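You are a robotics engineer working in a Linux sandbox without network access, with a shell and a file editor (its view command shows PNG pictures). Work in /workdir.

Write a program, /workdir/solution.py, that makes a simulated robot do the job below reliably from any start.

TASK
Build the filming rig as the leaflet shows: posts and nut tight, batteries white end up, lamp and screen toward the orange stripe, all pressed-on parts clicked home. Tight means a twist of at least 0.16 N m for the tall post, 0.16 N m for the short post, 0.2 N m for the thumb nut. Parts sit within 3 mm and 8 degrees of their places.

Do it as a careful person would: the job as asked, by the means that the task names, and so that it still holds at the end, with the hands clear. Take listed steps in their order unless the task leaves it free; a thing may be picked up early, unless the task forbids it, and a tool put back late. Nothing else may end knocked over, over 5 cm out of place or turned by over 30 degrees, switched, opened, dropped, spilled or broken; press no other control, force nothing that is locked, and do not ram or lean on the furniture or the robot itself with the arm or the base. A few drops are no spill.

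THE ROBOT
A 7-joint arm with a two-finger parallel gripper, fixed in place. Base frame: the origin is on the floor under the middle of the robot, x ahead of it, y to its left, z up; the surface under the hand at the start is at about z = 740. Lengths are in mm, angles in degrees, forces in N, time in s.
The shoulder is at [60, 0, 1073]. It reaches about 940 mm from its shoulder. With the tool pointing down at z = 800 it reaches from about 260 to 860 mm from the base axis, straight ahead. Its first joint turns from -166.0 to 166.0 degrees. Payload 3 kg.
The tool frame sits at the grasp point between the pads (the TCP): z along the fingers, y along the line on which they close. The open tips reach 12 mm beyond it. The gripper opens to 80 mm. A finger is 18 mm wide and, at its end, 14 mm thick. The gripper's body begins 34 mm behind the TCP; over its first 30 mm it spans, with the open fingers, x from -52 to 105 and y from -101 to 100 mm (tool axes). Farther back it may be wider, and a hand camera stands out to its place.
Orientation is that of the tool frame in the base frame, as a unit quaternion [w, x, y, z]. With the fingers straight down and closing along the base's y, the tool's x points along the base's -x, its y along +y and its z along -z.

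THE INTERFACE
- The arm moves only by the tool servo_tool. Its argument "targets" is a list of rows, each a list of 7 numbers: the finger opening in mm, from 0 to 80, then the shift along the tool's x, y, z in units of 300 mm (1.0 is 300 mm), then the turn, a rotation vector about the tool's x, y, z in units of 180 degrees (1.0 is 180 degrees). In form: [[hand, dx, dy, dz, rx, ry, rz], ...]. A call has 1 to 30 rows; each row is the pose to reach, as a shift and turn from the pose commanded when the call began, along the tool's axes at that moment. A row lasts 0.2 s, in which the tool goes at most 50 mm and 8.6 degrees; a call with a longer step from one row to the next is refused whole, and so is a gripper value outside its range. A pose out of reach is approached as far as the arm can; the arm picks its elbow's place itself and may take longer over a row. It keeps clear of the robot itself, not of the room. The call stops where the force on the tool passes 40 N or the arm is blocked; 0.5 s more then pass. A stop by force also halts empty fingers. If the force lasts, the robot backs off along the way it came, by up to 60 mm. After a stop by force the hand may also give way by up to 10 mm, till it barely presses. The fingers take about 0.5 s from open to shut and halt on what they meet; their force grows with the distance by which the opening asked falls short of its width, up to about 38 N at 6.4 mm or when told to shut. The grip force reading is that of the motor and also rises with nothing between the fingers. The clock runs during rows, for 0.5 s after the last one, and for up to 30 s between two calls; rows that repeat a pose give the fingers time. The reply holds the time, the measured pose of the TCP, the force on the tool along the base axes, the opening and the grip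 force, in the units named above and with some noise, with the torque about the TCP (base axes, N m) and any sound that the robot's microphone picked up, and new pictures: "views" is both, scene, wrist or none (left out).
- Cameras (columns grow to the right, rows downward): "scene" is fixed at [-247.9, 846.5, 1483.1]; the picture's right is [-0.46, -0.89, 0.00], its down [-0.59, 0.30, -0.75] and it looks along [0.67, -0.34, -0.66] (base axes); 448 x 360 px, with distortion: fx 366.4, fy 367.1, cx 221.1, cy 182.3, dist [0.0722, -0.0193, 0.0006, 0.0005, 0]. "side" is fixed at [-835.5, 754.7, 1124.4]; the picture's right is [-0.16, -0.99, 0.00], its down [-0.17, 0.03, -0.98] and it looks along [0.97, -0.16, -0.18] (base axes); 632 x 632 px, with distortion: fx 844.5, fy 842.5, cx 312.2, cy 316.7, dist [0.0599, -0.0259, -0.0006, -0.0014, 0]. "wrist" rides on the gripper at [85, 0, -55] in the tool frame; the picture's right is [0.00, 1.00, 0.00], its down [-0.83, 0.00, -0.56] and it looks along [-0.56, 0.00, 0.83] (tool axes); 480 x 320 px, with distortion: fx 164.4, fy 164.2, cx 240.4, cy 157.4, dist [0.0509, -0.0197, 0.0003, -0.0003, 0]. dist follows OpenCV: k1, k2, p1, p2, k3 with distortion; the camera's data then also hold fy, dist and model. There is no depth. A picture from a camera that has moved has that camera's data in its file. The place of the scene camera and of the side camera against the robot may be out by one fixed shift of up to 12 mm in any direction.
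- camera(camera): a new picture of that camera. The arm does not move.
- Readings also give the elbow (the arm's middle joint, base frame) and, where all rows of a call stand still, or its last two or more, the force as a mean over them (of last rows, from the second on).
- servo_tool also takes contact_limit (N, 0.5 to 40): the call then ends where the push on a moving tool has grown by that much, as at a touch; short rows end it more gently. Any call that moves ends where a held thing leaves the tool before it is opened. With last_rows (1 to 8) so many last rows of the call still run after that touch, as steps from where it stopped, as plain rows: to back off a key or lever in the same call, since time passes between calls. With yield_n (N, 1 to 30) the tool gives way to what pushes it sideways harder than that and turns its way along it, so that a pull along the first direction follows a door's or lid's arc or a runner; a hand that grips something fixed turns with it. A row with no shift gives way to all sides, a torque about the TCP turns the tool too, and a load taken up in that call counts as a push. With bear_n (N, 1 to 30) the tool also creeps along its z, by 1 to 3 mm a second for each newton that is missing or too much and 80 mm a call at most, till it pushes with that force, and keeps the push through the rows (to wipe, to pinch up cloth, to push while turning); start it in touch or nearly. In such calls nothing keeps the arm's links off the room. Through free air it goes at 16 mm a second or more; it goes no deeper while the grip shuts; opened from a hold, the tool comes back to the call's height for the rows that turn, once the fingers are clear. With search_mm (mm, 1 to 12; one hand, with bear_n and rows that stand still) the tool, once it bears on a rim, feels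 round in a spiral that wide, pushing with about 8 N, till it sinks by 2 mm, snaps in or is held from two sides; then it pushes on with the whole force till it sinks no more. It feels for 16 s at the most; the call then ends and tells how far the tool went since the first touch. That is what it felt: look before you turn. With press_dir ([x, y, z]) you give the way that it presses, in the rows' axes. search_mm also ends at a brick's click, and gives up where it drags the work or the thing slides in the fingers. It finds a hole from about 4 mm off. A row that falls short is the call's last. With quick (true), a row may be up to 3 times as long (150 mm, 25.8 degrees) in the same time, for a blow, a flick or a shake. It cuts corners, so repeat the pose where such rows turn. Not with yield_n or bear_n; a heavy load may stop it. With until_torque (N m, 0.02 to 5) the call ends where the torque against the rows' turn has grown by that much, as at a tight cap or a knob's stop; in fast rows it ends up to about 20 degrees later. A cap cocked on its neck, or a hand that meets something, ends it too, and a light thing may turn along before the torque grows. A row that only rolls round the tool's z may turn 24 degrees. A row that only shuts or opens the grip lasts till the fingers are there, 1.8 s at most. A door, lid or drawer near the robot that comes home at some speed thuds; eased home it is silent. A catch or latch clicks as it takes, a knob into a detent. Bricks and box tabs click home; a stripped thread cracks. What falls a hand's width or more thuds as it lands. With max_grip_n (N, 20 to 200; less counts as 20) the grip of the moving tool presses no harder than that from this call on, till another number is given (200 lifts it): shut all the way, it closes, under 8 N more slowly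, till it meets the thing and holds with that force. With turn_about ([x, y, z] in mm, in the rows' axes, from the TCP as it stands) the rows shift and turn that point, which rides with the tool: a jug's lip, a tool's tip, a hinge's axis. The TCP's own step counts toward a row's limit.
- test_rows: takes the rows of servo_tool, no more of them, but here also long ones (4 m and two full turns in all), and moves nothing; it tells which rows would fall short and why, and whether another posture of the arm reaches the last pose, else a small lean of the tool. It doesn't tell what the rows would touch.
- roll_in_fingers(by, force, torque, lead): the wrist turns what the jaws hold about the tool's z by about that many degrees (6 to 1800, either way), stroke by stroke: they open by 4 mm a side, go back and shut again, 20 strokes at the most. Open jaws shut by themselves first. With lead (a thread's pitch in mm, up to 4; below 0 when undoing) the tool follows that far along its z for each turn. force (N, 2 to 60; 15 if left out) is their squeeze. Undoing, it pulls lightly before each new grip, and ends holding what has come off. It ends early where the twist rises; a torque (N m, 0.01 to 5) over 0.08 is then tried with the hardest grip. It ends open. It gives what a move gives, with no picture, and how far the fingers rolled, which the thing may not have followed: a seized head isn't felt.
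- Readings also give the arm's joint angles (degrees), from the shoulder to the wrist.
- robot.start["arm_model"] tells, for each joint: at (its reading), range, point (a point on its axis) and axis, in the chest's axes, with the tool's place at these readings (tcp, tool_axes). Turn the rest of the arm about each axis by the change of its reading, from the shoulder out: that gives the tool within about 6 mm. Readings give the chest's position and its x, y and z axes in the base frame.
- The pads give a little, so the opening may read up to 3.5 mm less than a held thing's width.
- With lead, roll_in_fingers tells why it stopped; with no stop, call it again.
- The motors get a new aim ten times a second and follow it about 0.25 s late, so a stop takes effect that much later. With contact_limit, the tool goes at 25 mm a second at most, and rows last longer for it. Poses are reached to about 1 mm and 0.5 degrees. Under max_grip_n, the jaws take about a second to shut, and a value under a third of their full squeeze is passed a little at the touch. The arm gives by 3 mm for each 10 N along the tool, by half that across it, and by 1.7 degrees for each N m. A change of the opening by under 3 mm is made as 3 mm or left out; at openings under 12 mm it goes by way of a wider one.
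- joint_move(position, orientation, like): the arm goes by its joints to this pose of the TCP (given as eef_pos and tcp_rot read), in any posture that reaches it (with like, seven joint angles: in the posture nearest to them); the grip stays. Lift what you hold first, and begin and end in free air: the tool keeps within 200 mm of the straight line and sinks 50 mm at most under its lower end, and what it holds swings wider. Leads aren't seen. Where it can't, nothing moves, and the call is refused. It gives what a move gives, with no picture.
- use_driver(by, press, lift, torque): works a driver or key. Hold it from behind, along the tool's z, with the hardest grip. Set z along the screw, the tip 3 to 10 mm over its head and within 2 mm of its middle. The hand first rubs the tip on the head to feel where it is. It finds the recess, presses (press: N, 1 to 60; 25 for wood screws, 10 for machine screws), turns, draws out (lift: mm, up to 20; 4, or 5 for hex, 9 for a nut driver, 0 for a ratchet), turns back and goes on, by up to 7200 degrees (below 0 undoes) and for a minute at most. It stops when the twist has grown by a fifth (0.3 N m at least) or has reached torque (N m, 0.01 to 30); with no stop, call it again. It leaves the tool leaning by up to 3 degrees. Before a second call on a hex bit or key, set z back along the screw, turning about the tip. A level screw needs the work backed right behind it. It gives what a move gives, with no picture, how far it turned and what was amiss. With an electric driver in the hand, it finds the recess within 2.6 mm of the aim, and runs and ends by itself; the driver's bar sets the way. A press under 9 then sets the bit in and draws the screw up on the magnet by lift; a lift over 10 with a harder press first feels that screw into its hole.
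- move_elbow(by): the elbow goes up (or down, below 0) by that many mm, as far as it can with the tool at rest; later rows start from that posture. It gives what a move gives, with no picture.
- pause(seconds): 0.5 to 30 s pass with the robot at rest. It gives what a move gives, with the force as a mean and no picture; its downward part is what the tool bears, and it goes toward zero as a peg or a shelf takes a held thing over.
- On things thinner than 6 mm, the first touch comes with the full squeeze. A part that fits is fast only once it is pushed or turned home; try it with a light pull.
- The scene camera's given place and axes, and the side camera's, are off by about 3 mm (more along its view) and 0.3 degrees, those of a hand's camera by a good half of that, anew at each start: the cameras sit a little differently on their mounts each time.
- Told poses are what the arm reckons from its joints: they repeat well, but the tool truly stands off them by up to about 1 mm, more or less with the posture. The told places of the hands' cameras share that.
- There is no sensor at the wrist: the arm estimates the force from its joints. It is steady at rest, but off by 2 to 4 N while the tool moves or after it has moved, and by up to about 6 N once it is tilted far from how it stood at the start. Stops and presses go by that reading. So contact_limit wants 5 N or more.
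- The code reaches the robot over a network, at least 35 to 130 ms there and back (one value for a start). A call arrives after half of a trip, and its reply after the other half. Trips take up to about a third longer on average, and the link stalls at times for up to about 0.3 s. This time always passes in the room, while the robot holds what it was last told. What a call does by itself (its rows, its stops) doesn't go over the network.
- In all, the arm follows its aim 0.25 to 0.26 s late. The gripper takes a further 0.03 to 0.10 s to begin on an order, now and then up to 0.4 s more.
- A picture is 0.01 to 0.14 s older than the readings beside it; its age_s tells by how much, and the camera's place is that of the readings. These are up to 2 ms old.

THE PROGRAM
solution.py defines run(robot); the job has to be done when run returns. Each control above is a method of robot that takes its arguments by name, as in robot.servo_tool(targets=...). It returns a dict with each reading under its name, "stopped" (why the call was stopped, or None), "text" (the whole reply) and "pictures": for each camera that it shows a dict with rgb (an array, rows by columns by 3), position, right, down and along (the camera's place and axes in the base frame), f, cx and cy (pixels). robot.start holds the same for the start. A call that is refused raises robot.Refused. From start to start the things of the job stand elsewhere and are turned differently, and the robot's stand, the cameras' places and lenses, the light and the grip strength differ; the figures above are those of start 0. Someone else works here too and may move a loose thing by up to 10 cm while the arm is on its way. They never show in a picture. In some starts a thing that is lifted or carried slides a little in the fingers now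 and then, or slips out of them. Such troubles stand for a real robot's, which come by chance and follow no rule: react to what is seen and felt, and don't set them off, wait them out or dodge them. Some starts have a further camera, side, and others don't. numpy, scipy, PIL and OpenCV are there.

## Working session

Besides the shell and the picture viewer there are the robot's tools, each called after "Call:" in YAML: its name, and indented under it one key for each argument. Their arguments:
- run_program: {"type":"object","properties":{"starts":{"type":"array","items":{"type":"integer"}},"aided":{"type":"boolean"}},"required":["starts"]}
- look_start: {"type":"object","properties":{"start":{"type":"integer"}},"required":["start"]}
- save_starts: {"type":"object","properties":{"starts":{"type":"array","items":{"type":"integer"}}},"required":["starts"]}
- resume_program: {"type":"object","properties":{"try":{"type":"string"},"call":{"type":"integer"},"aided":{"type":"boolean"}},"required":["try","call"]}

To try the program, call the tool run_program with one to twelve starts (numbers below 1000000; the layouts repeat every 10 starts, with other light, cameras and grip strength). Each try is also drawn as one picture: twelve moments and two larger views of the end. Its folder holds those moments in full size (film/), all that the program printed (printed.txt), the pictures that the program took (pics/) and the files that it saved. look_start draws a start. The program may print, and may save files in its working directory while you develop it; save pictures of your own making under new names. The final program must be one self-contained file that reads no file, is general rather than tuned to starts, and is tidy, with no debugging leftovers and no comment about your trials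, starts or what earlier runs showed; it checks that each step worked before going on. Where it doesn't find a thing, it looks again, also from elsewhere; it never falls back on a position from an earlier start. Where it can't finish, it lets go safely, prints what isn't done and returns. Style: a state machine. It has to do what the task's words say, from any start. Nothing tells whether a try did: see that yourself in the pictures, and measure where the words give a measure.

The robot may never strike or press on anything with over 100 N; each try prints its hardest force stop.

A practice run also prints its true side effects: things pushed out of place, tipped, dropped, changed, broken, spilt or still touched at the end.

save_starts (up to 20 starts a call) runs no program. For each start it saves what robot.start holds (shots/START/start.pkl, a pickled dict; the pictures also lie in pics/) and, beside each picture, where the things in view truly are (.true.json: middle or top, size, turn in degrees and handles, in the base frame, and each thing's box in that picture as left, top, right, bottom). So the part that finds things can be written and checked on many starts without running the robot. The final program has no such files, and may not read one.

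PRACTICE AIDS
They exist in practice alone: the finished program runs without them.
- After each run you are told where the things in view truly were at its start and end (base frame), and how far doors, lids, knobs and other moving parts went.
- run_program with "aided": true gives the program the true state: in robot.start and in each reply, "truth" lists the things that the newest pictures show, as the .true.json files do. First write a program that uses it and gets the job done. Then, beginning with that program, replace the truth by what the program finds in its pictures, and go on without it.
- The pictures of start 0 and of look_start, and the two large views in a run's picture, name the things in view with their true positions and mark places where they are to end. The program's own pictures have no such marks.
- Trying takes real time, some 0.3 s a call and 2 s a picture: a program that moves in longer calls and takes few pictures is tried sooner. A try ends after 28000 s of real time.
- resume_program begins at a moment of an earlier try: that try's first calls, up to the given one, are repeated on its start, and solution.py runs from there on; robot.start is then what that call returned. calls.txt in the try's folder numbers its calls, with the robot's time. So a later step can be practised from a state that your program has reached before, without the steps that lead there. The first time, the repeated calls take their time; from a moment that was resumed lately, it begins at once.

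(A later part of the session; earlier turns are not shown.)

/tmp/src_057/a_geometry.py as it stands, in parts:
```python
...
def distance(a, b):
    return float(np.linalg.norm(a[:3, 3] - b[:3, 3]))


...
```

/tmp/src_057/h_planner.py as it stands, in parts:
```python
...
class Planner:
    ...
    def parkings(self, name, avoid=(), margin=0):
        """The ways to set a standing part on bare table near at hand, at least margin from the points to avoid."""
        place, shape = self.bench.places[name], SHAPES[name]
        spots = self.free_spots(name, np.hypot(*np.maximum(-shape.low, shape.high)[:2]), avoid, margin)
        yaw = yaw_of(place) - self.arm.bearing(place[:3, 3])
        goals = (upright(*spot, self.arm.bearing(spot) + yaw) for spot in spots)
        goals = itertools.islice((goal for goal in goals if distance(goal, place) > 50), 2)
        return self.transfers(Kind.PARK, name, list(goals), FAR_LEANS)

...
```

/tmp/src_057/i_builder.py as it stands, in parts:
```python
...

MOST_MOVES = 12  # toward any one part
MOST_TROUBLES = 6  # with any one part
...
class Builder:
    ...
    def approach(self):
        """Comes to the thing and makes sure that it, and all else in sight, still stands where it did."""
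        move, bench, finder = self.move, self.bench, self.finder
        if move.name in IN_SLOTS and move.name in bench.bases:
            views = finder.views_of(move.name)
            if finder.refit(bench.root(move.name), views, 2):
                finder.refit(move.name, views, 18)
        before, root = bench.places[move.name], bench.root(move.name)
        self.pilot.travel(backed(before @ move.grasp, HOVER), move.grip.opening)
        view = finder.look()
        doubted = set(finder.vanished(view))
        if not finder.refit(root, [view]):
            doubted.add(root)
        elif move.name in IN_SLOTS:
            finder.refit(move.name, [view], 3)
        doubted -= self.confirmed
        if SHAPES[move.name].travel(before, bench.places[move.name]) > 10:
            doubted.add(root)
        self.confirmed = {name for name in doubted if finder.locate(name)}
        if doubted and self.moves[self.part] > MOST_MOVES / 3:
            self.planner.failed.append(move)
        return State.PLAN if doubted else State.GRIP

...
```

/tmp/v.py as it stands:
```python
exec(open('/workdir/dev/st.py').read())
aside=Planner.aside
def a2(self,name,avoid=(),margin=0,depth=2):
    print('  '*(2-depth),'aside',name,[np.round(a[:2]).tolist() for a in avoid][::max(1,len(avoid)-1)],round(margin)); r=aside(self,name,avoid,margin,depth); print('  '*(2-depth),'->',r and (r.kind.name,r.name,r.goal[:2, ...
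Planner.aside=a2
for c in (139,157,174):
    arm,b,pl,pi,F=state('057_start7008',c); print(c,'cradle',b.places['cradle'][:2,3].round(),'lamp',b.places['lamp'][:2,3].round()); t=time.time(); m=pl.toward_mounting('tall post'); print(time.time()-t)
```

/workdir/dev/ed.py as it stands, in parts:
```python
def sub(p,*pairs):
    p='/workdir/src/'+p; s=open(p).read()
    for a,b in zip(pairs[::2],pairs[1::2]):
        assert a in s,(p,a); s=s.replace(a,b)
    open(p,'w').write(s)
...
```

```bash
cd /workdir; export OMP_NUM_THREADS=1 OPENBLAS_NUM_THREADS=1; cat > /tmp/e.py <<'E'
exec(open('/workdir/dev/ed.py').read())
sub('h_planner.py','distance(goal, place) > 50), 2)','distance(goal, place) > 50), 6)')
sub('i_builder.py','MOST_MOVES = 12','MOST_MOVES = 20','MOST_MOVES / 3','MOST_MOVES / 5')
E
python3 /tmp/e.py; python3 /tmp/v.py; for s in 7000 7001 7002 7003 7004 7005 7007; do echo $s $(grep MOVE runs/057_start$s/log.txt | awk '{printf "%s:%s ", substr($3,1,2), substr($4,1,3)}'); done; grep -h " lie " runs/057*/log.txt | sed -E 's/\) ([0-9]\.[0-9]{2} )*=>/) =>/;s/\)  =>/) =>/' | grep -v r135 | awk -F'=> ' '{split($1,a," "); split($2,b," "); printf "%s%s ", substr(a[3],1,3), substr(b[1],3)}' | tr ' ' '\n' | sort | tr '\n' ' '
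```

```text
139 cradle [160. 733.] lamp [368. 796.]
   aside lamp [[346.0, 740.0], [70.0, 504.0]] 91
     aside tall post [[368.0, 796.0], [322.0, 724.0]] 111
     -> None
     aside tall post [[368.0, 796.0], [322.0, 724.0]] 111
     -> None
     aside cradle [[368.0, 796.0], [316.0, 729.0]] 111
     -> ('PARK', 'cradle', array([118., 637.]), {})
   -> ('PARK', 'cradle', array([118., 637.]), {})
12.279080629348755
157 cradle [ 95. 739.] lamp [368. 796.]
   aside lamp [[346.0, 740.0], [47.0, 484.0]] 91
     aside tall post [[368.0, 796.0], [322.0, 724.0]] 111
     -> None
     aside tall post [[368.0, 796.0], [322.0, 724.0]] 111
     -> None
     aside cradle [[368.0, 796.0], [252.0, 749.0]] 111
     -> ('PARK', 'cradle', array([ 63., 640.]), {})
   -> ('PARK', 'cradle', array([ 63., 640.]), {})
11.627946853637695
174 cradle [ 31. 740.] lamp [368. 796.]
   aside lamp [[346.0, 740.0], [47.0, 484.0]] 91
     aside tall post [[368.0, 796.0], [322.0, 724.0]] 111
     -> None
     aside tall post [[368.0, 796.0], [322.0, 724.0]] 111
     -> None
     aside cradle [[368.0, 796.0], [197.0, 759.0]] 111
     -> ('PARK', 'cradle', array([ 63., 620.]), {})
   -> ('PARK', 'cradle', array([ 63., 620.]), {})
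12.179221153259277
7000 MO:tal TU:tal MO:tal MO:sho MO:sho PA:cra MO:cra MO:nut MO:nut MO:nut DR:lam MO:lam MO:lam MO:hol MO:hol
7001 DR:pla MO:tal TU:tal MO:tal MO:sho MO:sho MO:cra TU:cra TU:cra MO:cra MO:nut TU:nut TU:nut TU:nut MO:nut DR:lam MO:lam MO:lam MO:hol MO:hol
7002 MO:tal MO:tal MO:sho MO:sho MO:cra TU:cra TU:cra MO:cra MO:nut MO:nut PA:cov DR:lam MO:lam MO:lam MO:hol MO:hol
7003 MO:tal TU:tal MO:tal MO:sho MO:sho MO:sho MO:sho MO:sho MO:cra TU:cra MO:cra MO:nut MO:nut DR:lam MO:lam TU:lam TU:lam MO:lam MO:hol MO:hol
7004 PA:cov MO:tal PA:cra PA:cra DR:lam NU:tal TU:tal TU:tal MO:tal MO:sho MO:sho MO:cra MO:nut MO:nut MO:lam MO:lam MO:hol MO:hol
7005 DR:pla MO:tal DR:lam TU:tal MO:tal MO:sho TU:sho MO:sho MO:cra PA:lam TU:cra TU:cra MO:cra MO:nut TU:nut TU:nut MO:nut MO:lam MO:hol MO:hol
7007 MO:tal TU:tal MO:tal MO:sho MO:sho MO:sho MO:cra TU:cra MO:cra MO:nut MO:nut MO:lam MO:lam MO:hol MO:hol
cra42 cra42 cra45 cra49 cra49 cra51 cra52 cra53 cra54 cra54 cra58 cra59 cra61 cra62 cra63 cra66 hol54 hol58 hol67 hol67 hol67 hol70 hol73 lam44 lam46 lam49 lam50 lam51 lam51 lam51 lam52 lam57 lam59 nut00 nut35 nut36 nut37 nut40 nut40 nut41 nut41 nut43 nut46 nut47 nut51 sho28 sho28 sho31 sho31 sho33 sho34 sho34 sho35 sho35 sho38 tal37 tal39 tal39 tal39 tal40 tal41 tal42 tal43 tal43 tal43 tal44 tal44 tal44 tal45 tal46 tal47 tal48 tal49 tal50 tal51 tal54 
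```

```bash
cd /workdir; ls; wc -l src/*.py; diff -rq src /tmp/src_057; ls runs 2>/dev/null | tail -3; ls -d */ | head -30
```

```text
dev
pics
runs
shots
solution.py
src
start0
   258 src/a_geometry.py
   160 src/b_parts.py
   368 src/c_vision.py
    77 src/d_search.py
   183 src/e_arm.py
   234 src/f_bench.py
   315 src/g_finder.py
   361 src/h_planner.py
   411 src/i_builder.py
  2367 total
Files src/h_planner.py and /tmp/src_057/h_planner.py differ
Files src/i_builder.py and /tmp/src_057/i_builder.py differ
057_start7005
057_start7007
057_start7008
dev/
pics/
runs/
shots/
src/
start0/
```

```bash
cd /workdir; diff -r src /tmp/src_057; cat src/i_builder.py
```

```text
diff -r src/h_planner.py /tmp/src_057/h_planner.py
156c156
<         goals = itertools.islice((goal for goal in goals if distance(goal, place) > 50), 6)
---
>         goals = itertools.islice((goal for goal in goals if distance(goal, place) > 50), 2)
diff -r src/i_builder.py /tmp/src_057/i_builder.py
5c5
< MOST_MOVES = 20  # toward any one part
---
> MOST_MOVES = 12  # toward any one part
110c110
<         if doubted and self.moves[self.part] > MOST_MOVES / 5:
---
>         if doubted and self.moves[self.part] > MOST_MOVES / 3:


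# ---------------------------------------------------------------- the job

MOST_MOVES = 20  # toward any one part
MOST_TROUBLES = 6  # with any one part
SAG = 20  # the room under a carried part, in case it has slid down in the fingers
SEATING, TIGHTENING, TIGHT = 0.22, 0.36, 0.25  # the twists that find a thread's seat, tighten it and prove it (N m)


class State(Enum):
    SURVEY = auto()
    PLAN = auto()
    APPROACH = auto()
    GRIP = auto()
    SLIDE = auto()
    NUDGE = auto()
    CARRY = auto()
    SET_DOWN = auto()
    ALIGN = auto()
    INSERT = auto()
    PRESS = auto()
    RELEASE = auto()
    SCREW = auto()
    CHECK = auto()
    RECOVER = auto()
    PUT_BACK = auto()
    GIVE_UP_HOLD = auto()
    FINISH = auto()
    DONE = auto()


class Builder:
    """The state machine. Each state is the method of its name, which gives the next state or raises Trouble."""

    def __init__(self, robot):
        self.arm = Arm(robot)
        self.bench = Bench(self.arm.shoulder)
        self.pilot = Pilot(self.arm, self.bench)
        self.finder = Finder(self.arm, self.bench, self.pilot)
        self.planner = Planner(self.arm, self.bench)
        self.done = []
        self.given_up = set()  # missing things that are looked for again only when they are needed
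        self.confirmed = set()  # things that the last approach had doubts about, but then found in their places
        self.moves, self.troubles = Counter(), Counter()
        self.move = None
        self.origin = None  # where the held part came from, and what carried it there

    @property
    def part(self):
        """The part whose turn it is."""
        return next((name for name in STEPS if name not in self.done), "block")

    def run(self, state=State.SURVEY):
        while state is not State.DONE:
            try:
                entering(self, state)  #dev
                state = getattr(self, state.name.lower())()
            except Exception as trouble:
                report(trouble)  #dev
                print(f"{self.part}, {state.name.lower()}: {trouble}")
                self.troubles[self.part] += 1
                self.planner.failed += [self.move] if self.move else []
                state = State.DONE if state is State.FINISH else State.RECOVER

    def survey(self):
        self.finder.survey()
        return State.PLAN

    def plan(self):
        bench, planner = self.bench, self.planner
        self.move = None
        needed = {"plate", "leaflet", self.part}
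        if set(bench.missing) - self.given_up or needed - set(bench.places):
            self.finder.hunt()
            self.given_up = set(bench.missing)
        if needed - set(bench.places):
            raise Trouble("not found: " + ", ".join(bench.missing))
        if self.part in STEPS:
            self.move = planner.toward_mounting(self.part)
        elif SHAPES["block"].travel(bench.places["block"], planner.home("block")) > 30:
            self.move = planner.best(planner.pushes())
        else:
            return State.FINISH
        self.moves[self.part] += 1
        if not self.move or self.moves[self.part] > MOST_MOVES:
            raise Trouble("no way to go on was found")
        log("MOVE", self.move.kind.name, self.move.name, self.move.grip.point, "lean %.0f" % np.linalg.norm(attitude(self.move.grasp)[1]), {k: round(float(v)) for k, v in self.move.costs.items() if v > 2})  #dev
        return State.APPROACH

    def approach(self):
        """Comes to the thing and makes sure that it, and all else in sight, still stands where it did."""
        move, bench, finder = self.move, self.bench, self.finder
        if move.name in IN_SLOTS and move.name in bench.bases:
            views = finder.views_of(move.name)
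            if finder.refit(bench.root(move.name), views, 2):
                finder.refit(move.name, views, 18)
        before, root = bench.places[move.name], bench.root(move.name)
        self.pilot.travel(backed(before @ move.grasp, HOVER), move.grip.opening)
        view = finder.look()
        doubted = set(finder.vanished(view))
        if not finder.refit(root, [view]):
            doubted.add(root)
        elif move.name in IN_SLOTS:
            finder.refit(move.name, [view], 3)
        doubted -= self.confirmed
        if SHAPES[move.name].travel(before, bench.places[move.name]) > 10:
            doubted.add(root)
        self.confirmed = {name for name in doubted if finder.locate(name)}
        if doubted and self.moves[self.part] > MOST_MOVES / 5:
            self.planner.failed.append(move)
        return State.PLAN if doubted else State.GRIP

    def grip(self):
        arm, move = self.arm, self.move
        tool = self.bench.places[move.name] @ move.grasp
        arm.settle(backed(tool, HOVER - 6))
        if arm.creep(tool, 4) > 3:
            raise Trouble(f"the fingers met something on their way to the {move.name}")
        if move.kind is Kind.NUDGE:
            return State.NUDGE
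        if move.kind is not Kind.PUSH:
            arm.shut(move.grip.force)
            log("gripped", arm.width, (inverse(tool) @ arm.tool)[:3, 3].round(1), arm.force.round())  #dev
            if not move.grip.fits(arm.width):
                raise Trouble(f"the fingers did not get the {move.name}")
        return State.SLIDE if move.kind in (Kind.DRAG, Kind.PUSH) else State.CARRY

    def slide(self):
        """Draws or pushes a thing over the table, and looks where it came to stand."""
        arm, bench, move = self.arm, self.bench, self.move
        place, start = bench.places[move.name], arm.tool
        lift = 2.0 if move.name in STEPS else 0.0
        lifted = raised(arm.aim, lift)
        arm.follow([lifted, *line(lifted, raised(move.goal @ move.grasp, lift), 6, 2)])
        log("slid", arm.reading["stopped"], arm.force.round(), arm.width)  #dev
        shift = (arm.tool[:3, 3] - start[:3, 3]) * (1, 1, 0)
        arm.follow([raised(arm.aim if move.kind is Kind.PUSH else arm.tool, -lift)])
        if move.kind is Kind.DRAG:
            reached = dragged(place, move.grasp[:3, 3], shift, self.planner.handles(move.name)[1])[-1]
        else:
            reached = shifted(move.goal, place[:3, 3] + shift - move.goal[:3, 3])
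        bench.move(move.name, reached @ inverse(place))
        self.let_go()
        self.finder.locate(move.name)
        drawn = self.planner.drawn
        drawn[move.name] = drawn[move.name] @ inverse(place) @ bench.places.get(move.name, reached)
        return State.PLAN

    def nudge(self):
        """Presses the fingertips on a part, draws it along, and looks how it has come to lie."""
        arm, move = self.arm, self.move
        shift = (move.goal - self.bench.places[move.name])[:3, 3]
        arm.creep(raised(arm.aim, -11), 1.5)
        arm.follow(line(arm.aim, raised(shifted(arm.aim, shift), -1.5), 4), contact_limit=25)
        self.rise(HOVER)
        self.finder.examine(move.name, move.goal)
        return State.PLAN

    def carry(self):
        arm, bench, move = self.arm, self.bench, self.move
        place = bench.places[move.name]
        slip = (inverse(place @ move.grasp) @ arm.tool)[:3, 3] * (1, 0, 1)
        self.origin = place, bench.bases.get(move.name)
        self.pilot.load = move.name, shifted(inverse(move.grasp), -slip)
        bench.forget(move.name)
        self.rise(30)
        self.check_hold()
        self.pilot.travel(self.tool_for(self.hover))
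        self.check_hold()
        return State.ALIGN if move.kind is Kind.MOUNT else State.SET_DOWN

    @property
    def hover(self):
        """The place over its goal at which a carried part is looked at."""
        move, step = self.move, STEPS[self.move.name]
        if move.kind is Kind.MOUNT:
            return self.beside(move.goal, 0, -step.shy, step.entry + SAG)
        return raised(move.goal, SAG)

    def beside(self, place, *shift):
        """The place, shifted along the plate's axes."""
        return shifted(place, self.bench.places["plate"][:3, :3] @ shift)

    def tool_for(self, place):
        return place @ inverse(self.pilot.load[1])

    def check_hold(self):
        if not self.move.grip.fits(self.arm.width):
            log("LOST", self.move.name, self.arm.width, self.arm.tool[:3, 3].round(), self.arm.reading.get("heard"))  #dev
            raise Trouble(f"the {self.move.name} left the fingers")

    def rise(self, height):
        self.arm.fly([self.arm.within_reach(tool) for tool in line(self.arm.aim, raised(self.arm.aim, height), 5)])

    def let_go(self):
        self.arm.hold(1, self.move.grip.opening)
        self.pilot.load = None
        self.arm.fly([self.arm.within_reach(tool) for tool in line(self.arm.aim, backed(self.arm.aim, HOVER), 10)])

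    def lower(self, place, pecks=()):
        """Lowers the held part to a place, feeling for the way in if need be; tells whether it got there."""
        arm, goal = self.arm, self.tool_for(place)

        def sinks():
            arm.creep(raised(arm.aim, min(goal[2, 3] - arm.aim[2, 3], 0)), 2.5)
            log("lowered", (inverse(place) @ arm.tool @ self.pilot.load[1])[:3, 3].round(1), arm.force.round())  #dev
            self.check_hold()
            return arm.tool[2, 3] - goal[2, 3] < 5.5

        if sinks():
            return True
        for peck in pecks:
            arm.follow([raised(arm.tool, 2.5)])
            arm.follow([self.tool_for(self.beside(place, *peck, arm.aim[2, 3] - goal[2, 3]))] * 2)
            if sinks():
                return True
        for width in () if pecks else (3, 5):
            arm.search(width)
            if sinks():
                return True
        return False

    def set_down(self):
        name, goal = self.move.name, self.move.goal
        self.finder.follow_slide(self.finder.look())
        self.arm.settle(self.tool_for(raised(goal, SAG - 4)))
        self.arm.creep(self.tool_for(raised(goal, -0.5 if self.move.kind is Kind.PARK else -3)), 1.5)
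        self.check_hold()
        self.arm.follow([raised(self.arm.tool, 0.5)])
        self.bench.put(name, goal)
        self.let_go()
        if self.move.kind is Kind.TURN:
            self.finder.examine(name, goal)
        return State.PLAN

    def align(self):
        """Over its seat, finds how the part lies in the fingers and where its base stands."""
        bench, move = self.bench, self.move
        base, view = STEPS[move.name].base, self.finder.look()
        self.finder.follow_slide(view)
        before = bench.places[base]
        if not self.finder.refit("plate", [view], 2):
            raise Trouble("the rig is not where it was")
        if base not in ROUND and base != "plate":
            self.finder.refit(base, [view], 0.7)
        move.goal = bench.places[base] @ inverse(before) @ move.goal
        return State.INSERT

    def insert(self):
        arm, move, step = self.arm, self.move, STEPS[self.move.name]
        for shy in sorted({step.shy, 0}, reverse=True):
            arm.settle(self.tool_for(self.beside(move.goal, 0, -shy, step.entry + 3)))
        if not self.lower(raised(move.goal, step.rest - 1), step.pecks):
            raise Trouble(f"the {move.name} did not go in")
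        if move.name == "phone":
            error = (self.tool_for(move.goal) - arm.tool)[:3, 3] @ self.bench.places["plate"][:3, 0]
            arm.follow([self.beside(arm.aim, error, 0, 0)] * 2)
        return State.PRESS if step.joint == "snap" else State.RELEASE

    def press(self):
        """Presses the part home; where it does not click, presses again a little to each side."""
        arm, snaps, seated = self.arm, self.arm.snaps, self.tool_for(self.move.goal)
        sunk = raised(arm.aim, seated[2, 3] - arm.aim[2, 3])
        for spot in (sunk, seated, *(shifted(seated, 1.6 * direction(side)) for side in range(0, 360, 60))):
            arm.follow(line(arm.aim, raised(spot, arm.aim[2, 3] - spot[2, 3]), 1))
            for depth in np.arange(3, 18, 2.0):
                arm.follow(line(arm.aim, raised(spot, -depth), 2))
                if arm.snaps > snaps or arm.force[2] > 26:
                    break
            log("pressed", depth, (inverse(self.move.goal) @ arm.tool @ self.pilot.load[1])[:3, 3].round(1), arm.force.round(), arm.reading.get("heard"))  #dev
            arm.follow([raised(arm.aim, arm.tool[2, 3] - arm.aim[2, 3])])
            if arm.snaps > snaps:
                return State.RELEASE
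            arm.follow([raised(arm.aim, 1.5)])
        raise Trouble(f"the {self.move.name} did not click")

    def release(self):
        name, step = self.move.name, STEPS[self.move.name]
        self.bench.put(name, self.bench.seat(name), step.base)
        if step.joint == "screw":
            self.arm.hold(1, self.move.grip.opening)
            self.pilot.load = None
            return State.SCREW
        self.let_go()
        return State.CHECK

    def screw(self):
        """Winds the part down stroke by stroke, until it stands up to a firm twist."""
        arm, name, step = self.arm, self.move.name, STEPS[self.move.name]
        grip, (heading, arc) = step.grips[0], self.planner.screwing_arc(name)
        point, turned, tight = apply(self.bench.seat(name), grip.point), 0, False
        if arm.tool[2, 2] > -0.998 or not 0 <= (heading - attitude(arm.tool)[0]) % 360 <= arc:
            self.let_go()
            self.pilot.travel(tool_at(point + HOVER * Z, heading), grip.opening)
            arm.settle(tool_at(point + HOVER * Z, heading))
            if arm.creep(tool_at(point + step.rest * Z, heading)) > 3:
                raise Trouble(f"the fingers met something on their way to the {name}")

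        def stroke(degrees, force, torque):
            height = max(step.rest - turned * LEAD / 360, 0.5)
            arm.fly(arm.sweep(arm.aim, tool_at(point + height * Z, heading)), grip.opening)
            rose = arm.wind(min(degrees, arc), force, torque)
            log("wound", round(turned), torque, arm.reading["fingers rolled"], rose) if rose or force > 30 else 0  #dev
            return rose

        while not tight:
            if turned > 360 * (step.rest + 4) / LEAD:
                raise Trouble(f"the {name} does not get tight")
            seated = stroke(arc, 30, SEATING)
            turned += arm.reading["fingers rolled"] + 20 * seated
            if seated or turned > 360 * (step.rest + 1) / LEAD:
                stroke(50, 60, TIGHTENING)
                stroke(50, 60, TIGHTENING)
                tight = stroke(30, 60, TIGHT)
        self.let_go()
        return State.CHECK

    def check(self):
        """Looks whether the part sits in its seat."""
        bench, name = self.bench, self.move.name
        views = self.finder.views_of(name)
        self.finder.refit("plate", views, 2)
        seat = bench.seat(name)
        starts = [(x, 0, 0, 0, 0, 0) for x in ((0, -7, 7, -14, 14) if name == "phone" else (0,))]
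        fit = best_fit([(SHAPES[name], seat)], views, seat, (1.5, 1.5, 3, 0, 0, 0 if name in ROUND else 4),
                       bench.others([name]), starts, (5, 3, 2, 1.5))
        log("CHECK", name, told(fit, seat, seat), off(name, fit.motion @ seat))  #dev
        error = inverse(seat) @ fit.motion @ seat
        if fit.evidence < FAINT:
            bench.mislay(name, seat[:3, 3])
            raise Trouble(f"the {name} is not in its seat")
        if STEPS[name].joint == "slot" and (error[2, 3] > 5 or name == "phone" and abs(error[0, 3]) > 2):
            bench.put(name, fit.motion @ seat, STEPS[name].base)
            raise Trouble(f"the {name} sits off its place")
        if name not in ROUND:
            bench.put(name, seat @ upright(*error[:2, 3], 0, yaw_of(error)), STEPS[name].base)
        self.done.append(name)
        return State.PLAN

    def recover(self):
        """After a trouble: tries a held part again or puts it back; else frees the hand and looks anew."""
        arm, bench, move, troubles = self.arm, self.bench, self.move, self.troubles[self.part]
        arm.aim = arm.tool
        if troubles > MOST_TROUBLES + 2 * bool(self.pilot.load):
            return State.FINISH
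        if self.pilot.load and not move.grip.fits(arm.width):
            return State.GIVE_UP_HOLD
        if self.pilot.load and (troubles % 2 == 0 or troubles > MOST_TROUBLES or move.kind is not Kind.MOUNT):
            return State.PUT_BACK
        if self.pilot.load:
            self.rise(SAG)
            self.pilot.travel(self.tool_for(self.hover))
            return State.ALIGN
        if "plate" not in bench.places and not self.done:
            return State.SURVEY
        if move:
            self.let_go()
        name = move.name if move else self.part
        for carrier in {"plate", bench.root(name)} & set(bench.places) - set(STEPS):
            self.finder.locate(carrier)
        if name in STEPS and name in bench.places:
            self.finder.examine(name, bench.places[name])
        return State.PLAN

    def put_back(self):
        """Returns the held part to where it came from, so that it can be taken anew."""
        name, (place, base) = self.move.name, self.origin
        entry = 18 if base == "block" else STEPS[name].entry if base else 0
        self.rise(SAG)
        self.pilot.travel(self.tool_for(raised(place, entry + SAG)))
        self.finder.follow_slide(self.finder.look())
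        self.arm.creep(self.tool_for(raised(place, entry + 5 if base else -3)))
        if base:
            self.lower(raised(place, -0.5))
        self.arm.follow([raised(self.arm.tool, 0.5)])
        self.bench.put(name, place, base)
        self.let_go()
        self.finder.locate("plate")
        self.finder.examine(name, place)
        return State.FINISH if self.troubles[self.part] > MOST_TROUBLES else State.PLAN

    def give_up_hold(self):
        """Frees the hand of a part that has slipped; one that is still caught somehow is first set down."""
        arm, name = self.arm, self.move.name
        if arm.width > 2:
            tool = self.tool_for(self.origin[0])
            if np.hypot(*(arm.tool - tool)[:2, 3]) > 5:
                self.pilot.travel(raised(tool, 70))
            arm.creep(tool)
        here = apply(arm.tool @ self.pilot.load[1], SHAPES[name].middle)
        back = self.origin[0][:3, 3] - here
        self.bench.mislay(name, here + unit(back) * min(np.linalg.norm(back) / 2, 60))
        self.let_go()
        self.rise(max(self.bench.table + 140 - arm.aim[2, 3], 1))
        return State.FINISH if self.troubles[self.part] > MOST_TROUBLES else State.PLAN

    def finish(self):
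        """Tells how the job ended, sets down what the hand still holds and takes the hand clear."""
        arm, left = self.arm, [name for name in STEPS if name not in self.done]
        print("Not done: " + ", ".join(left) if left else "The rig is built.")
        if self.pilot.load:
            arm.creep(raised(arm.aim, self.bench.table - arm.aim[2, 3]))
        if self.move:
            self.let_go()
        self.rise(max(self.bench.table + 300 - arm.aim[2, 3], 1))
        return State.DONE


def run(robot):
    Builder(robot).run()
```

```bash
cd /workdir; cat src/h_planner.py
```

```text
# ---------------------------------------------------------------- planning

HOVER = 34  # how far back from a grasp the hand takes its last look
BLOCKED = 25  # the cost of having to move a loose part out of the way first
LEANS = (0, 8, -8, 15, -15, 22, -22, 30, -30)
FAR_LEANS = (*LEANS, 38, -38, 46, -46, 54, -54)
DEEP_LEANS = [lean for lean in FAR_LEANS if abs(lean) > 20]  # at these the tips get well over a part's near edge
WORK_SPOTS = [(*LAMP_STUD, 60), (*MIC_STUD, 40), (0, 30, 85)]  # where the hand must stand upright over the plate


class Kind(Enum):
    MOUNT = "mount"
    PARK = "set aside"
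    TURN = "turn upright"
    DRAG = "draw nearer"
    PUSH = "push back"
    NUDGE = "draw into the open"


@dataclass
class Move:
    kind: Kind
    name: str
    grip: Grip
    grasp: np.ndarray  # the tool in the thing's frame
    goal: np.ndarray
    costs: Counter  # by cause; a thing in the way is named

    @property
    def cost(self):
        return self.costs.total()

    def resembles(self, other):
        return (self.kind, self.name) == (other.kind, other.name) and np.allclose(self.grasp, other.grasp, atol=0.3)


def dragged(place, handle, shift, radius):
    """The places of a thing that swings freely behind the handle it is drawn by; radius is that of its footing."""
    places, count = [], int(np.linalg.norm(shift) / 15) + 2
    for _ in range(count):
        arm, step = (apply(place, handle) - place[:3, 3]) * (1, 1, 0), shift / count
        spin = np.degrees(np.cross(arm, step)[2] / (radius ** 2 + arm @ arm))
        place = upright(*(place[:3, 3] + step + arm - turn(Z, spin) @ arm), yaw_of(place) + spin)
        places.append(place)
    return places


def sample(items, count):
    """At most count of the items, chosen at random."""
    return [items[k] for k in np.random.default_rng().permutation(len(items))[:count]]


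def cheapest(options, count=None):
    """The cheapest of the possible options, each of which begins with its costs."""
    return sorted((option for option in options if option[0].total() < np.inf), key=lambda o: o[0].total())[:count]


def turns_left(name, place):
    """How often a part that lies like this must be turned before it stands."""
    x, y, z = place[2, :3]
    direct = any(grip.across in (None, "x" if abs(y) > abs(x) else "y") for grip in TURNING_GRIPS[name])
    return 0 if z > 0.85 else 1 if z > -0.3 and direct else 2


@lru_cache(None)
def landings(name, heading=0):
    """The poses in which a part can be let go on a table at height 0, each with the rest that it then falls into.

    A round part is taken to have its line at that heading level.
    """
    shape, found = SHAPES[name], []
    spins = (-heading, 180 - heading) if name in ROUND else (0,)
    for rest, spin in itertools.product(rests(name), spins):
        size = np.ptp(apply(rest, shape.corners), axis=0)
        steepest = 0.45 * np.degrees(np.arctan(size[:2].min() / size[2]))
        tilts = [axis * tilt for axis in (X, Y) for tilt in (-16, -8, 8, 16) if abs(tilt) < steepest]
        found += [(shape.laid(turn(tilt, 1) @ rest[:3, :3] @ turn(Z, spin)), rest) for tilt in (0 * X, *tilts)]
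    return found


class Planner:
    """Chooses how to take each thing and where to put it, within reach and clear of all else."""

    def __init__(self, arm, bench):
        self.arm, self.bench = arm, bench
        self.failed = []  # moves that ended in trouble
        self.drawn = {name: np.eye(4) for name in LOOSE}  # how far each thing has been slid, in its own frame

    def home(self, name):
        """Where a thing would stand if the robot had not slid it."""
        return self.bench.places[name] @ inverse(self.drawn[name])

    def crowding(self, gaps, margin):
        """The costs of passing things by these gaps; under margin, a thing is in the way."""
        return Counter({name: max(margin + 5 - gap, 0) if gap >= margin
                        else BLOCKED if self.bench.is_loose(name) else np.inf for name, gap in gaps.items()})

    def handling(self, name, place, grip, grasp, ignore=()):
        """The costs of having the hand at a thing: of coming to it, gripping it and rising."""
        tool = place @ grasp
        spare = self.arm.spare_reach(tool)
        if spare < 6:
            return Counter(reach=np.inf)
        approach = [backed(tool, length) for length in (0, HOVER / 2, HOVER)]
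        gaps = self.bench.hand_gaps(approach + [raised(tool, 20), raised(tool, 45)], grip.opening, [name, *ignore])
        gaps["itself"] = gap_between(hand_shape(round(grip.opening)), approach, SHAPES[name], place)
        costs = self.crowding(gaps, 1.2)
        if np.inf not in costs.values():
            costs |= self.crowding(self.bench.gaps(WRIST, [pose(self.arm.wrist(tool))]), 0)
            costs |= self.crowding(self.bench.hand_gaps([tool], grip.width, [name, *ignore]), 1.2)
        return costs + Counter(reach=(30 - spare) / 5, lean=np.linalg.norm(attitude(tool)[1]) / 6,
                               roll=abs(self.arm.roll(tool)) / 120)

    def transfers(self, kind, name, goals, leans):
        """The ways to pick up a part and bring it to one of the goals."""
        place, step = self.bench.places[name], STEPS[name]
        above = step.rest if kind is Kind.MOUNT and step.joint != "snap" else 0
        for (rank, grip), lean in itertools.product(enumerate(step.grips), leans):
            grasps = grip.grasps([lean])
            picks = cheapest((self.handling(name, place, grip, grasp), grasp) for grasp in grasps)
            for (costs, grasp), goal in itertools.product(picks[:1] if name in ROUND else picks, goals):
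                for spun in [goal @ other @ inverse(grasp) for other in grasps] if name in ROUND else [goal]:
                    yield Move(kind, name, grip, grasp, spun,
                               costs + self.handling(name, raised(spun, above), grip, grasp) + Counter(grip=2 * rank))

    def mounts(self, name):
        return self.transfers(Kind.MOUNT, name, self.bench.seats(name), LEANS)

    def free_spots(self, name, size, avoid=(), margin=0):
        """Points with bare table for size round them, and for margin more toward the points to avoid; nearest first."""
        bench, here = self.bench, self.bench.places[name][:3, 3]
        spots = [self.arm.spot(self.arm.bearing(here) + side, radius, bench.table)
                 for radius in range(480, 750, 20) for side in np.arange(-50, 50, 2.5)]
        disc = (size + 12) * np.array([direction(side) * share for side in range(0, 360, 30) for share in (0, 0.5, 1)])
        taken = []
        for spot in sorted(spots, key=lambda spot: np.linalg.norm(spot - here)):
            if (all(np.hypot(*np.subtract(spot, point)[:2]) > margin + size for point in avoid)
                    and all(np.linalg.norm(spot - other) > 50 for other in taken) and bench.is_bare(spot + disc).all()
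                    and self.room_at(spot, name) > size + NEAR):
                taken.append(spot)
                yield spot

    def room_at(self, spot, name):
        """How far other things than this one are from a spot on the table."""
        above = spot + np.outer((10, 60), Z)
        return min(shape.gap(apply(inverse(place), above)).min() for shape, place in self.bench.others([name]))

    def parkings(self, name, avoid=(), margin=0):
        """The ways to set a standing part on bare table near at hand, at least margin from the points to avoid."""
        place, shape = self.bench.places[name], SHAPES[name]
        spots = self.free_spots(name, np.hypot(*np.maximum(-shape.low, shape.high)[:2]), avoid, margin)
        yaw = yaw_of(place) - self.arm.bearing(place[:3, 3])
        goals = (upright(*spot, self.arm.bearing(spot) + yaw) for spot in spots)
        goals = itertools.islice((goal for goal in goals if distance(goal, place) > 50), 6)
        return self.transfers(Kind.PARK, name, list(goals), FAR_LEANS)

    def fallen_holds(self, name):
        """The costs, grips and grasps, from all sides, that keep the hand above what a fallen part lies on."""
        place = self.bench.places[name]
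        floor = max((apply(place, SHAPES[name].cloud)[:, 2]).min(), self.bench.table) + 2.4
        for grip in TURNING_GRIPS[name]:
            lever = np.linalg.norm(grip.point - SHAPES[name].middle)
            grasps = np.array(grip.grasps(np.arange(0, 360, 7.5)))
            skews, descents = np.abs((place @ grasps)[:, 2, 1]), -(place @ grasps)[:, 2, 2]
            usable = (skews < min(skews.min() + 0.02, 0.45)) & (descents > 0.25)
            for grasp, descent in zip(grasps[usable], descents[usable]):
                least = max(floor - lowest(hand_shape(round(grip.opening)), place @ grasp), 0) / descent
                for short in [short for short in (least, 5, 9) if least <= short < 12]:
                    yield Counter(grip=short / 3 + lever / 15), grip, backed(grasp, short)

    def turning_holds(self, name):
        """The holds on a fallen part, each with a pose in which the hand can then let it go on a table."""
        place = self.bench.places[name]
        for costs, grip, grasp in sample(list(self.fallen_holds(name)), 500):
            for landing, rest in landings(name, round(angle_of(grasp[:3, 1])) if name in ROUND else 0):
                tool = landing @ grasp
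                if abs(tool[2, 1]) < 0.05 and tool[2, 2] < -0.25 and lowest(hand_shape(round(grip.opening)), tool) > 2:
                    tilt = np.degrees(np.linalg.norm(landing[2, :3] - rest[2, :3]))
                    strain = 8 * (1 + tool[2, 2]) ** 2 + 8 * (1 + (place @ grasp)[2, 2]) ** 2
                    added = Counter(turns=45 * turns_left(name, rest), tilt=tilt / 3, strain=strain)
                    yield costs + added, grip, grasp, landing

    def turnings(self, name, avoid=(), margin=0):
        """The ways to pick up a fallen part and set it down upright, or at least nearer to that."""
        arm, place, picks = self.arm, self.bench.places[name], []
        for _, alike in itertools.groupby(cheapest(self.turning_holds(name)), lambda hold: hold[0]["turns"]):
            picks += cheapest(((costs + self.handling(name, place, grip, grasp), grip, grasp, landing)
                               for costs, grip, grasp, landing in sample(list(alike), 200)), 5)
        spots = sorted(itertools.islice(self.free_spots(name, SHAPES[name].radius, avoid, margin), 25),
                       key=lambda spot: max(arm.radius(spot) - 580, 0) / 3 - min(self.room_at(spot, name), 140))
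        for costs, grip, grasp, landing in cheapest(picks, 10):
            for spot, yaw in itertools.product(spots[:3], range(0, 360, 30)):
                goal = upright(*spot, yaw) @ shifted(landing, -apply(landing, SHAPES[name].middle) * (1, 1, 0))
                next_up = goal[:3, 0 if turns_left(name, goal) == 2 else 2]
                askew = 20 * (1 + direction(arm.bearing(spot)) @ next_up) * (name in IN_SLOTS)
                yield Move(Kind.TURN, name, grip, grasp, goal,
                           costs + self.handling(name, goal, grip, grasp) + Counter(askew=askew))

    def fallen_mounts(self, name):
        """The ways to bring a fallen flat part straight to its seat."""
        place = self.bench.places[name]
        for (costs, grip, grasp), goal in itertools.product(self.fallen_holds(name), self.bench.seats(name)):
            if grasp[2, 2] < -0.4:
                yield Move(Kind.MOUNT, name, grip, grasp, goal,
                           costs + self.handling(name, place, grip, grasp) + self.handling(name, goal, grip, grasp))

    def nudges(self, name):
        """The ways to draw a part that cannot be gripped into the open, with the shut fingers pressed on it."""
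        bench, place, shape = self.bench, self.bench.places[name], SHAPES[name]
        inner = apply(place, [shape.middles[0], *(grip.point for grip in TURNING_GRIPS[name])])
        tops = [top for top, below in zip(bench.surface(inner, [(shape, place)]), inner) if top[2] > below[2]]
        middle, holds = inner[0], []
        stances = list(itertools.product(tops, range(-105, 196, 15), range(-60, 61, 10), (0, -12, 12)))
        for top, roll, lean, cant in sample(stances, 1200):
            tool = tool_at(top, self.arm.bearing(top) + roll, lean) @ pose(rotation=turn(X, cant))
            corners = apply(tool, hand_shape(0).corners)
            tip = corners[corners[:, 2] < corners[:, 2].min() + 0.1].mean(0)
            grasp = inverse(place) @ shifted(tool, top + 5 * Z - tip)
            aslant = Counter(lever=np.hypot(*(top - middle)[:2]) / 3, cant=abs(cant) / 2)
            holds.append((self.handling(name, place, FINGERTIPS, grasp) + aslant, grasp))

        def cramp(spot):
            return max(self.arm.radius(spot) - 650, 0) / 2 + max(90 - self.room_at((*spot[:2], bench.table), name), 0)

        for side, length in itertools.product(range(0, 360, 20), (30, 60, 90)):
            shift = direction(side) * length
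            way = line(place, shifted(place, shift), 10)
            rubs = min(bench.gaps(shape, [raised(at, 3) for at in way], [name]).values())
            rolls = np.linalg.norm(np.cross(place[:3, 2], direction(side))) * (name in ROUND)
            if cramp(middle + shift) < cramp(middle) - 10 and rubs > -1:
                for costs, grasp in cheapest(holds, 8):
                    gaps = bench.hand_gaps([at @ grasp for at in way], 0, [name])
                    yield Move(Kind.NUDGE, name, FINGERTIPS, grasp, way[-1], costs + self.crowding(gaps, 3)
                               + Counter(cramp=cramp(middle + shift), way=length / 10, rolls=20 * rolls))

    def spare_reach(self, name, place):
        """How well the work on a thing, or on what it carries, would lie within reach if it stood at place."""
        if name == "plate":
            return min(map(self.arm.spare_upright, apply(place, WORK_SPOTS)))
        if name == "block":
            return min(self.spare_reach(item, place @ IN_BLOCK[item]) for item in self.bench.group(name)[1:])
        return self.arm.spare_upright(apply(place, STEPS[name].grips[0].point))

    def handles(self, name):
        """The grips to draw a thing by, each with the part that it takes; and the radius of the thing's footing."""
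        if name == "plate":
            return [(post, STEPS[post].grips[0]) if self.bench.bases.get(post) == name else (name, grip)
                    for post, grip in STUD_GRIPS.items()], 130
        if name == "block":
            return [(item, STEPS[item].grips[0]) for item in self.bench.group(name)[1:] if item not in IN_SLOTS], 75
        return [(name, grip) for grip in NEAR_GRIPS.get(name, ())], 1e3

    def drags(self, name):
        """The ways to draw a thing over the table till it lies within reach."""
        bench, place, group = self.bench, self.bench.places[name], self.bench.group(name)
        handles, footing = self.handles(name)
        lack = 26 - self.spare_reach(name, place)
        for part, grip in handles:
            leans = DEEP_LEANS if name in NEAR_GRIPS else FAR_LEANS if part == name else LEANS
            holds = [(self.handling(part, bench.places[part], grip, grasp), bench.places[part] @ grasp)
                     for grasp in grip.grasps(leans)]
            for (costs, tool), side in itertools.product(cheapest(holds, 3), range(-60, 61, 10)):
                handle, heading = apply(inverse(place), tool[:3, 3]), -direction(self.arm.bearing(tool[:3, 3]) + side)
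                ways = [(dragged(place, handle, heading * length, footing), length) for length in range(15, 230, 10)]
                way, length = min(ways, key=lambda pair: self.shortfall(name, pair[0][-1]) + pair[1] / 30)
                if self.shortfall(name, way[-1]) < 0.7 * lack:
                    tools = line(tool, shifted(tool, heading * length), 20)
                    yield Move(Kind.DRAG, name, grip, inverse(place) @ tool, shifted(place, heading * length),
                               costs + self.crowding(bench.hand_gaps(tools, grip.opening, group), 2.5)
                               + self.crowding(bench.gaps(SHAPES[name], way[1:], group), 5)
                               + Counter(way=(length / 30) ** 2, lack=self.shortfall(name, way[-1]),
                                         spin=abs(wrap(yaw_of(way[-1]) - yaw_of(place))) / 1.5))

    def shortfall(self, name, place):
        """How far a place falls short of being within easy reach and, for the plate, of being near its home."""
        astray = distance(place, self.home(name)) - 44 if name == "plate" else 0
        return max(26 - self.spare_reach(name, place), 0) + max(astray, 0) / 2

    def pushes(self):
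        """The ways to push the block back to where it stood."""
        place, home = self.bench.places["block"], self.home("block")
        for grip, stance in itertools.product(PUSH_GRIPS, ((90, 0), (90, 15), (90, 30), (270, 0), (270, -20))):
            grasp = tool_at(grip.point, *stance)
            gaps = self.bench.hand_gaps([at @ grasp for at in line(place, home, 20)], grip.opening, ["block"])
            ends = self.handling("block", place, grip, grasp) + self.handling("block", home, grip, grasp)
            yield Move(Kind.PUSH, "block", grip, grasp, home, ends + self.crowding(gaps, 2.5))

    def best(self, moves, depth=2):
        """The cheapest of the moves, or the move that clears its way; None if there is none."""
        moves = sorted((move for move in moves if move.cost < np.inf),
                       key=lambda move: move.cost + 6 * sum(move.resembles(other) for other in self.failed))
        tried = Counter()
        for move in moves:
            blocker = next((name for name, cost in move.costs.items() if name in STEPS and cost >= BLOCKED), None)
            if not blocker:
                return move
            tried[blocker] += 1
            if depth and tried[blocker] <= 2:
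                place = self.bench.places[move.name]
                way = line(place, move.goal, 20) if move.kind in (Kind.DRAG, Kind.PUSH) else [move.goal]
                avoid = [at[:3, 3] for at in (place, *way)]
                clearing = self.aside(blocker, avoid, SHAPES[move.name].radius + 50, depth - 1)
                if clearing:
                    return clearing
        return None

    def aside(self, name, avoid=(), margin=0, depth=2):
        """The move that sets a loose part down elsewhere, or first draws it near enough for that."""
        if self.bench.stands(name):
            move = self.best(self.parkings(name, avoid, margin), depth) or self.best(self.drags(name), depth)
            if move:
                return move
        return self.best(self.turnings(name, avoid, margin), depth)

    def toward_mounting(self, name):
        """The next move that brings the part nearer to its place on the rig."""
        for carrier in {"plate", self.bench.root(name)} - {name}:
            if self.spare_reach(carrier, self.bench.places[carrier]) < 13:
                move = self.best(self.drags(carrier))
                if move:
                    return move
        if not self.bench.stands(name):
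            return (name in IN_SLOTS and self.best(self.fallen_mounts(name))
                    or self.best(self.turnings(name)) or self.best(self.nudges(name)))
        move = self.best(self.mounts(name))
        if move and move.kind is Kind.MOUNT:
            for other in self.hemmed_in(move):
                return self.aside(other, [move.goal[:3, 3]], 150) or move
        if not move and self.bench.is_loose(name):
            move = self.aside(name)
        return move

    def can_take(self, name):
        return any(self.handling(name, self.bench.places[name], grip, grasp).total() < np.inf
                   for grip in STEPS[name].grips for grasp in grip.grasps(LEANS))

    def hemmed_in(self, move):
        """The loose parts that can be taken now, but no longer once the move is made."""
        future = Planner(self.arm, copy.copy(self.bench))
        future.bench.places = {**self.bench.places, move.name: move.goal}
        future.bench.bases = {**self.bench.bases, move.name: STEPS[move.name].base}
        return [name for name, place in future.bench.places.items() if future.bench.is_loose(name)
                and distance(place, move.goal) < 220 and not future.can_take(name) and self.can_take(name)]

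    def screwing_arc(self, name):
        """The heading at which to begin a stroke, and how far the hand can turn from there."""
        grip = STEPS[name].grips[0]
        point, rolls = apply(self.bench.seat(name), grip.point), np.arange(ROLL_RANGE[1], ROLL_RANGE[0], -3)
        headings = self.arm.bearing(point) + rolls

        def is_clear(heading):
            return min(self.bench.hand_gaps([tool_at(point, heading)], grip.opening, [name]).values()) > 2.5

        runs = [list(run) for clear, run in itertools.groupby(headings, is_clear) if clear]
        run = max(runs, key=len, default=[0])
        if run[0] - run[-1] < 18:
            raise Trouble(f"there is no room to turn the {name}")
        spare = max(run[0] - run[-1] - 150, 0) / 2
        return run[0] - spare, run[0] - run[-1] - 2 * spare
```

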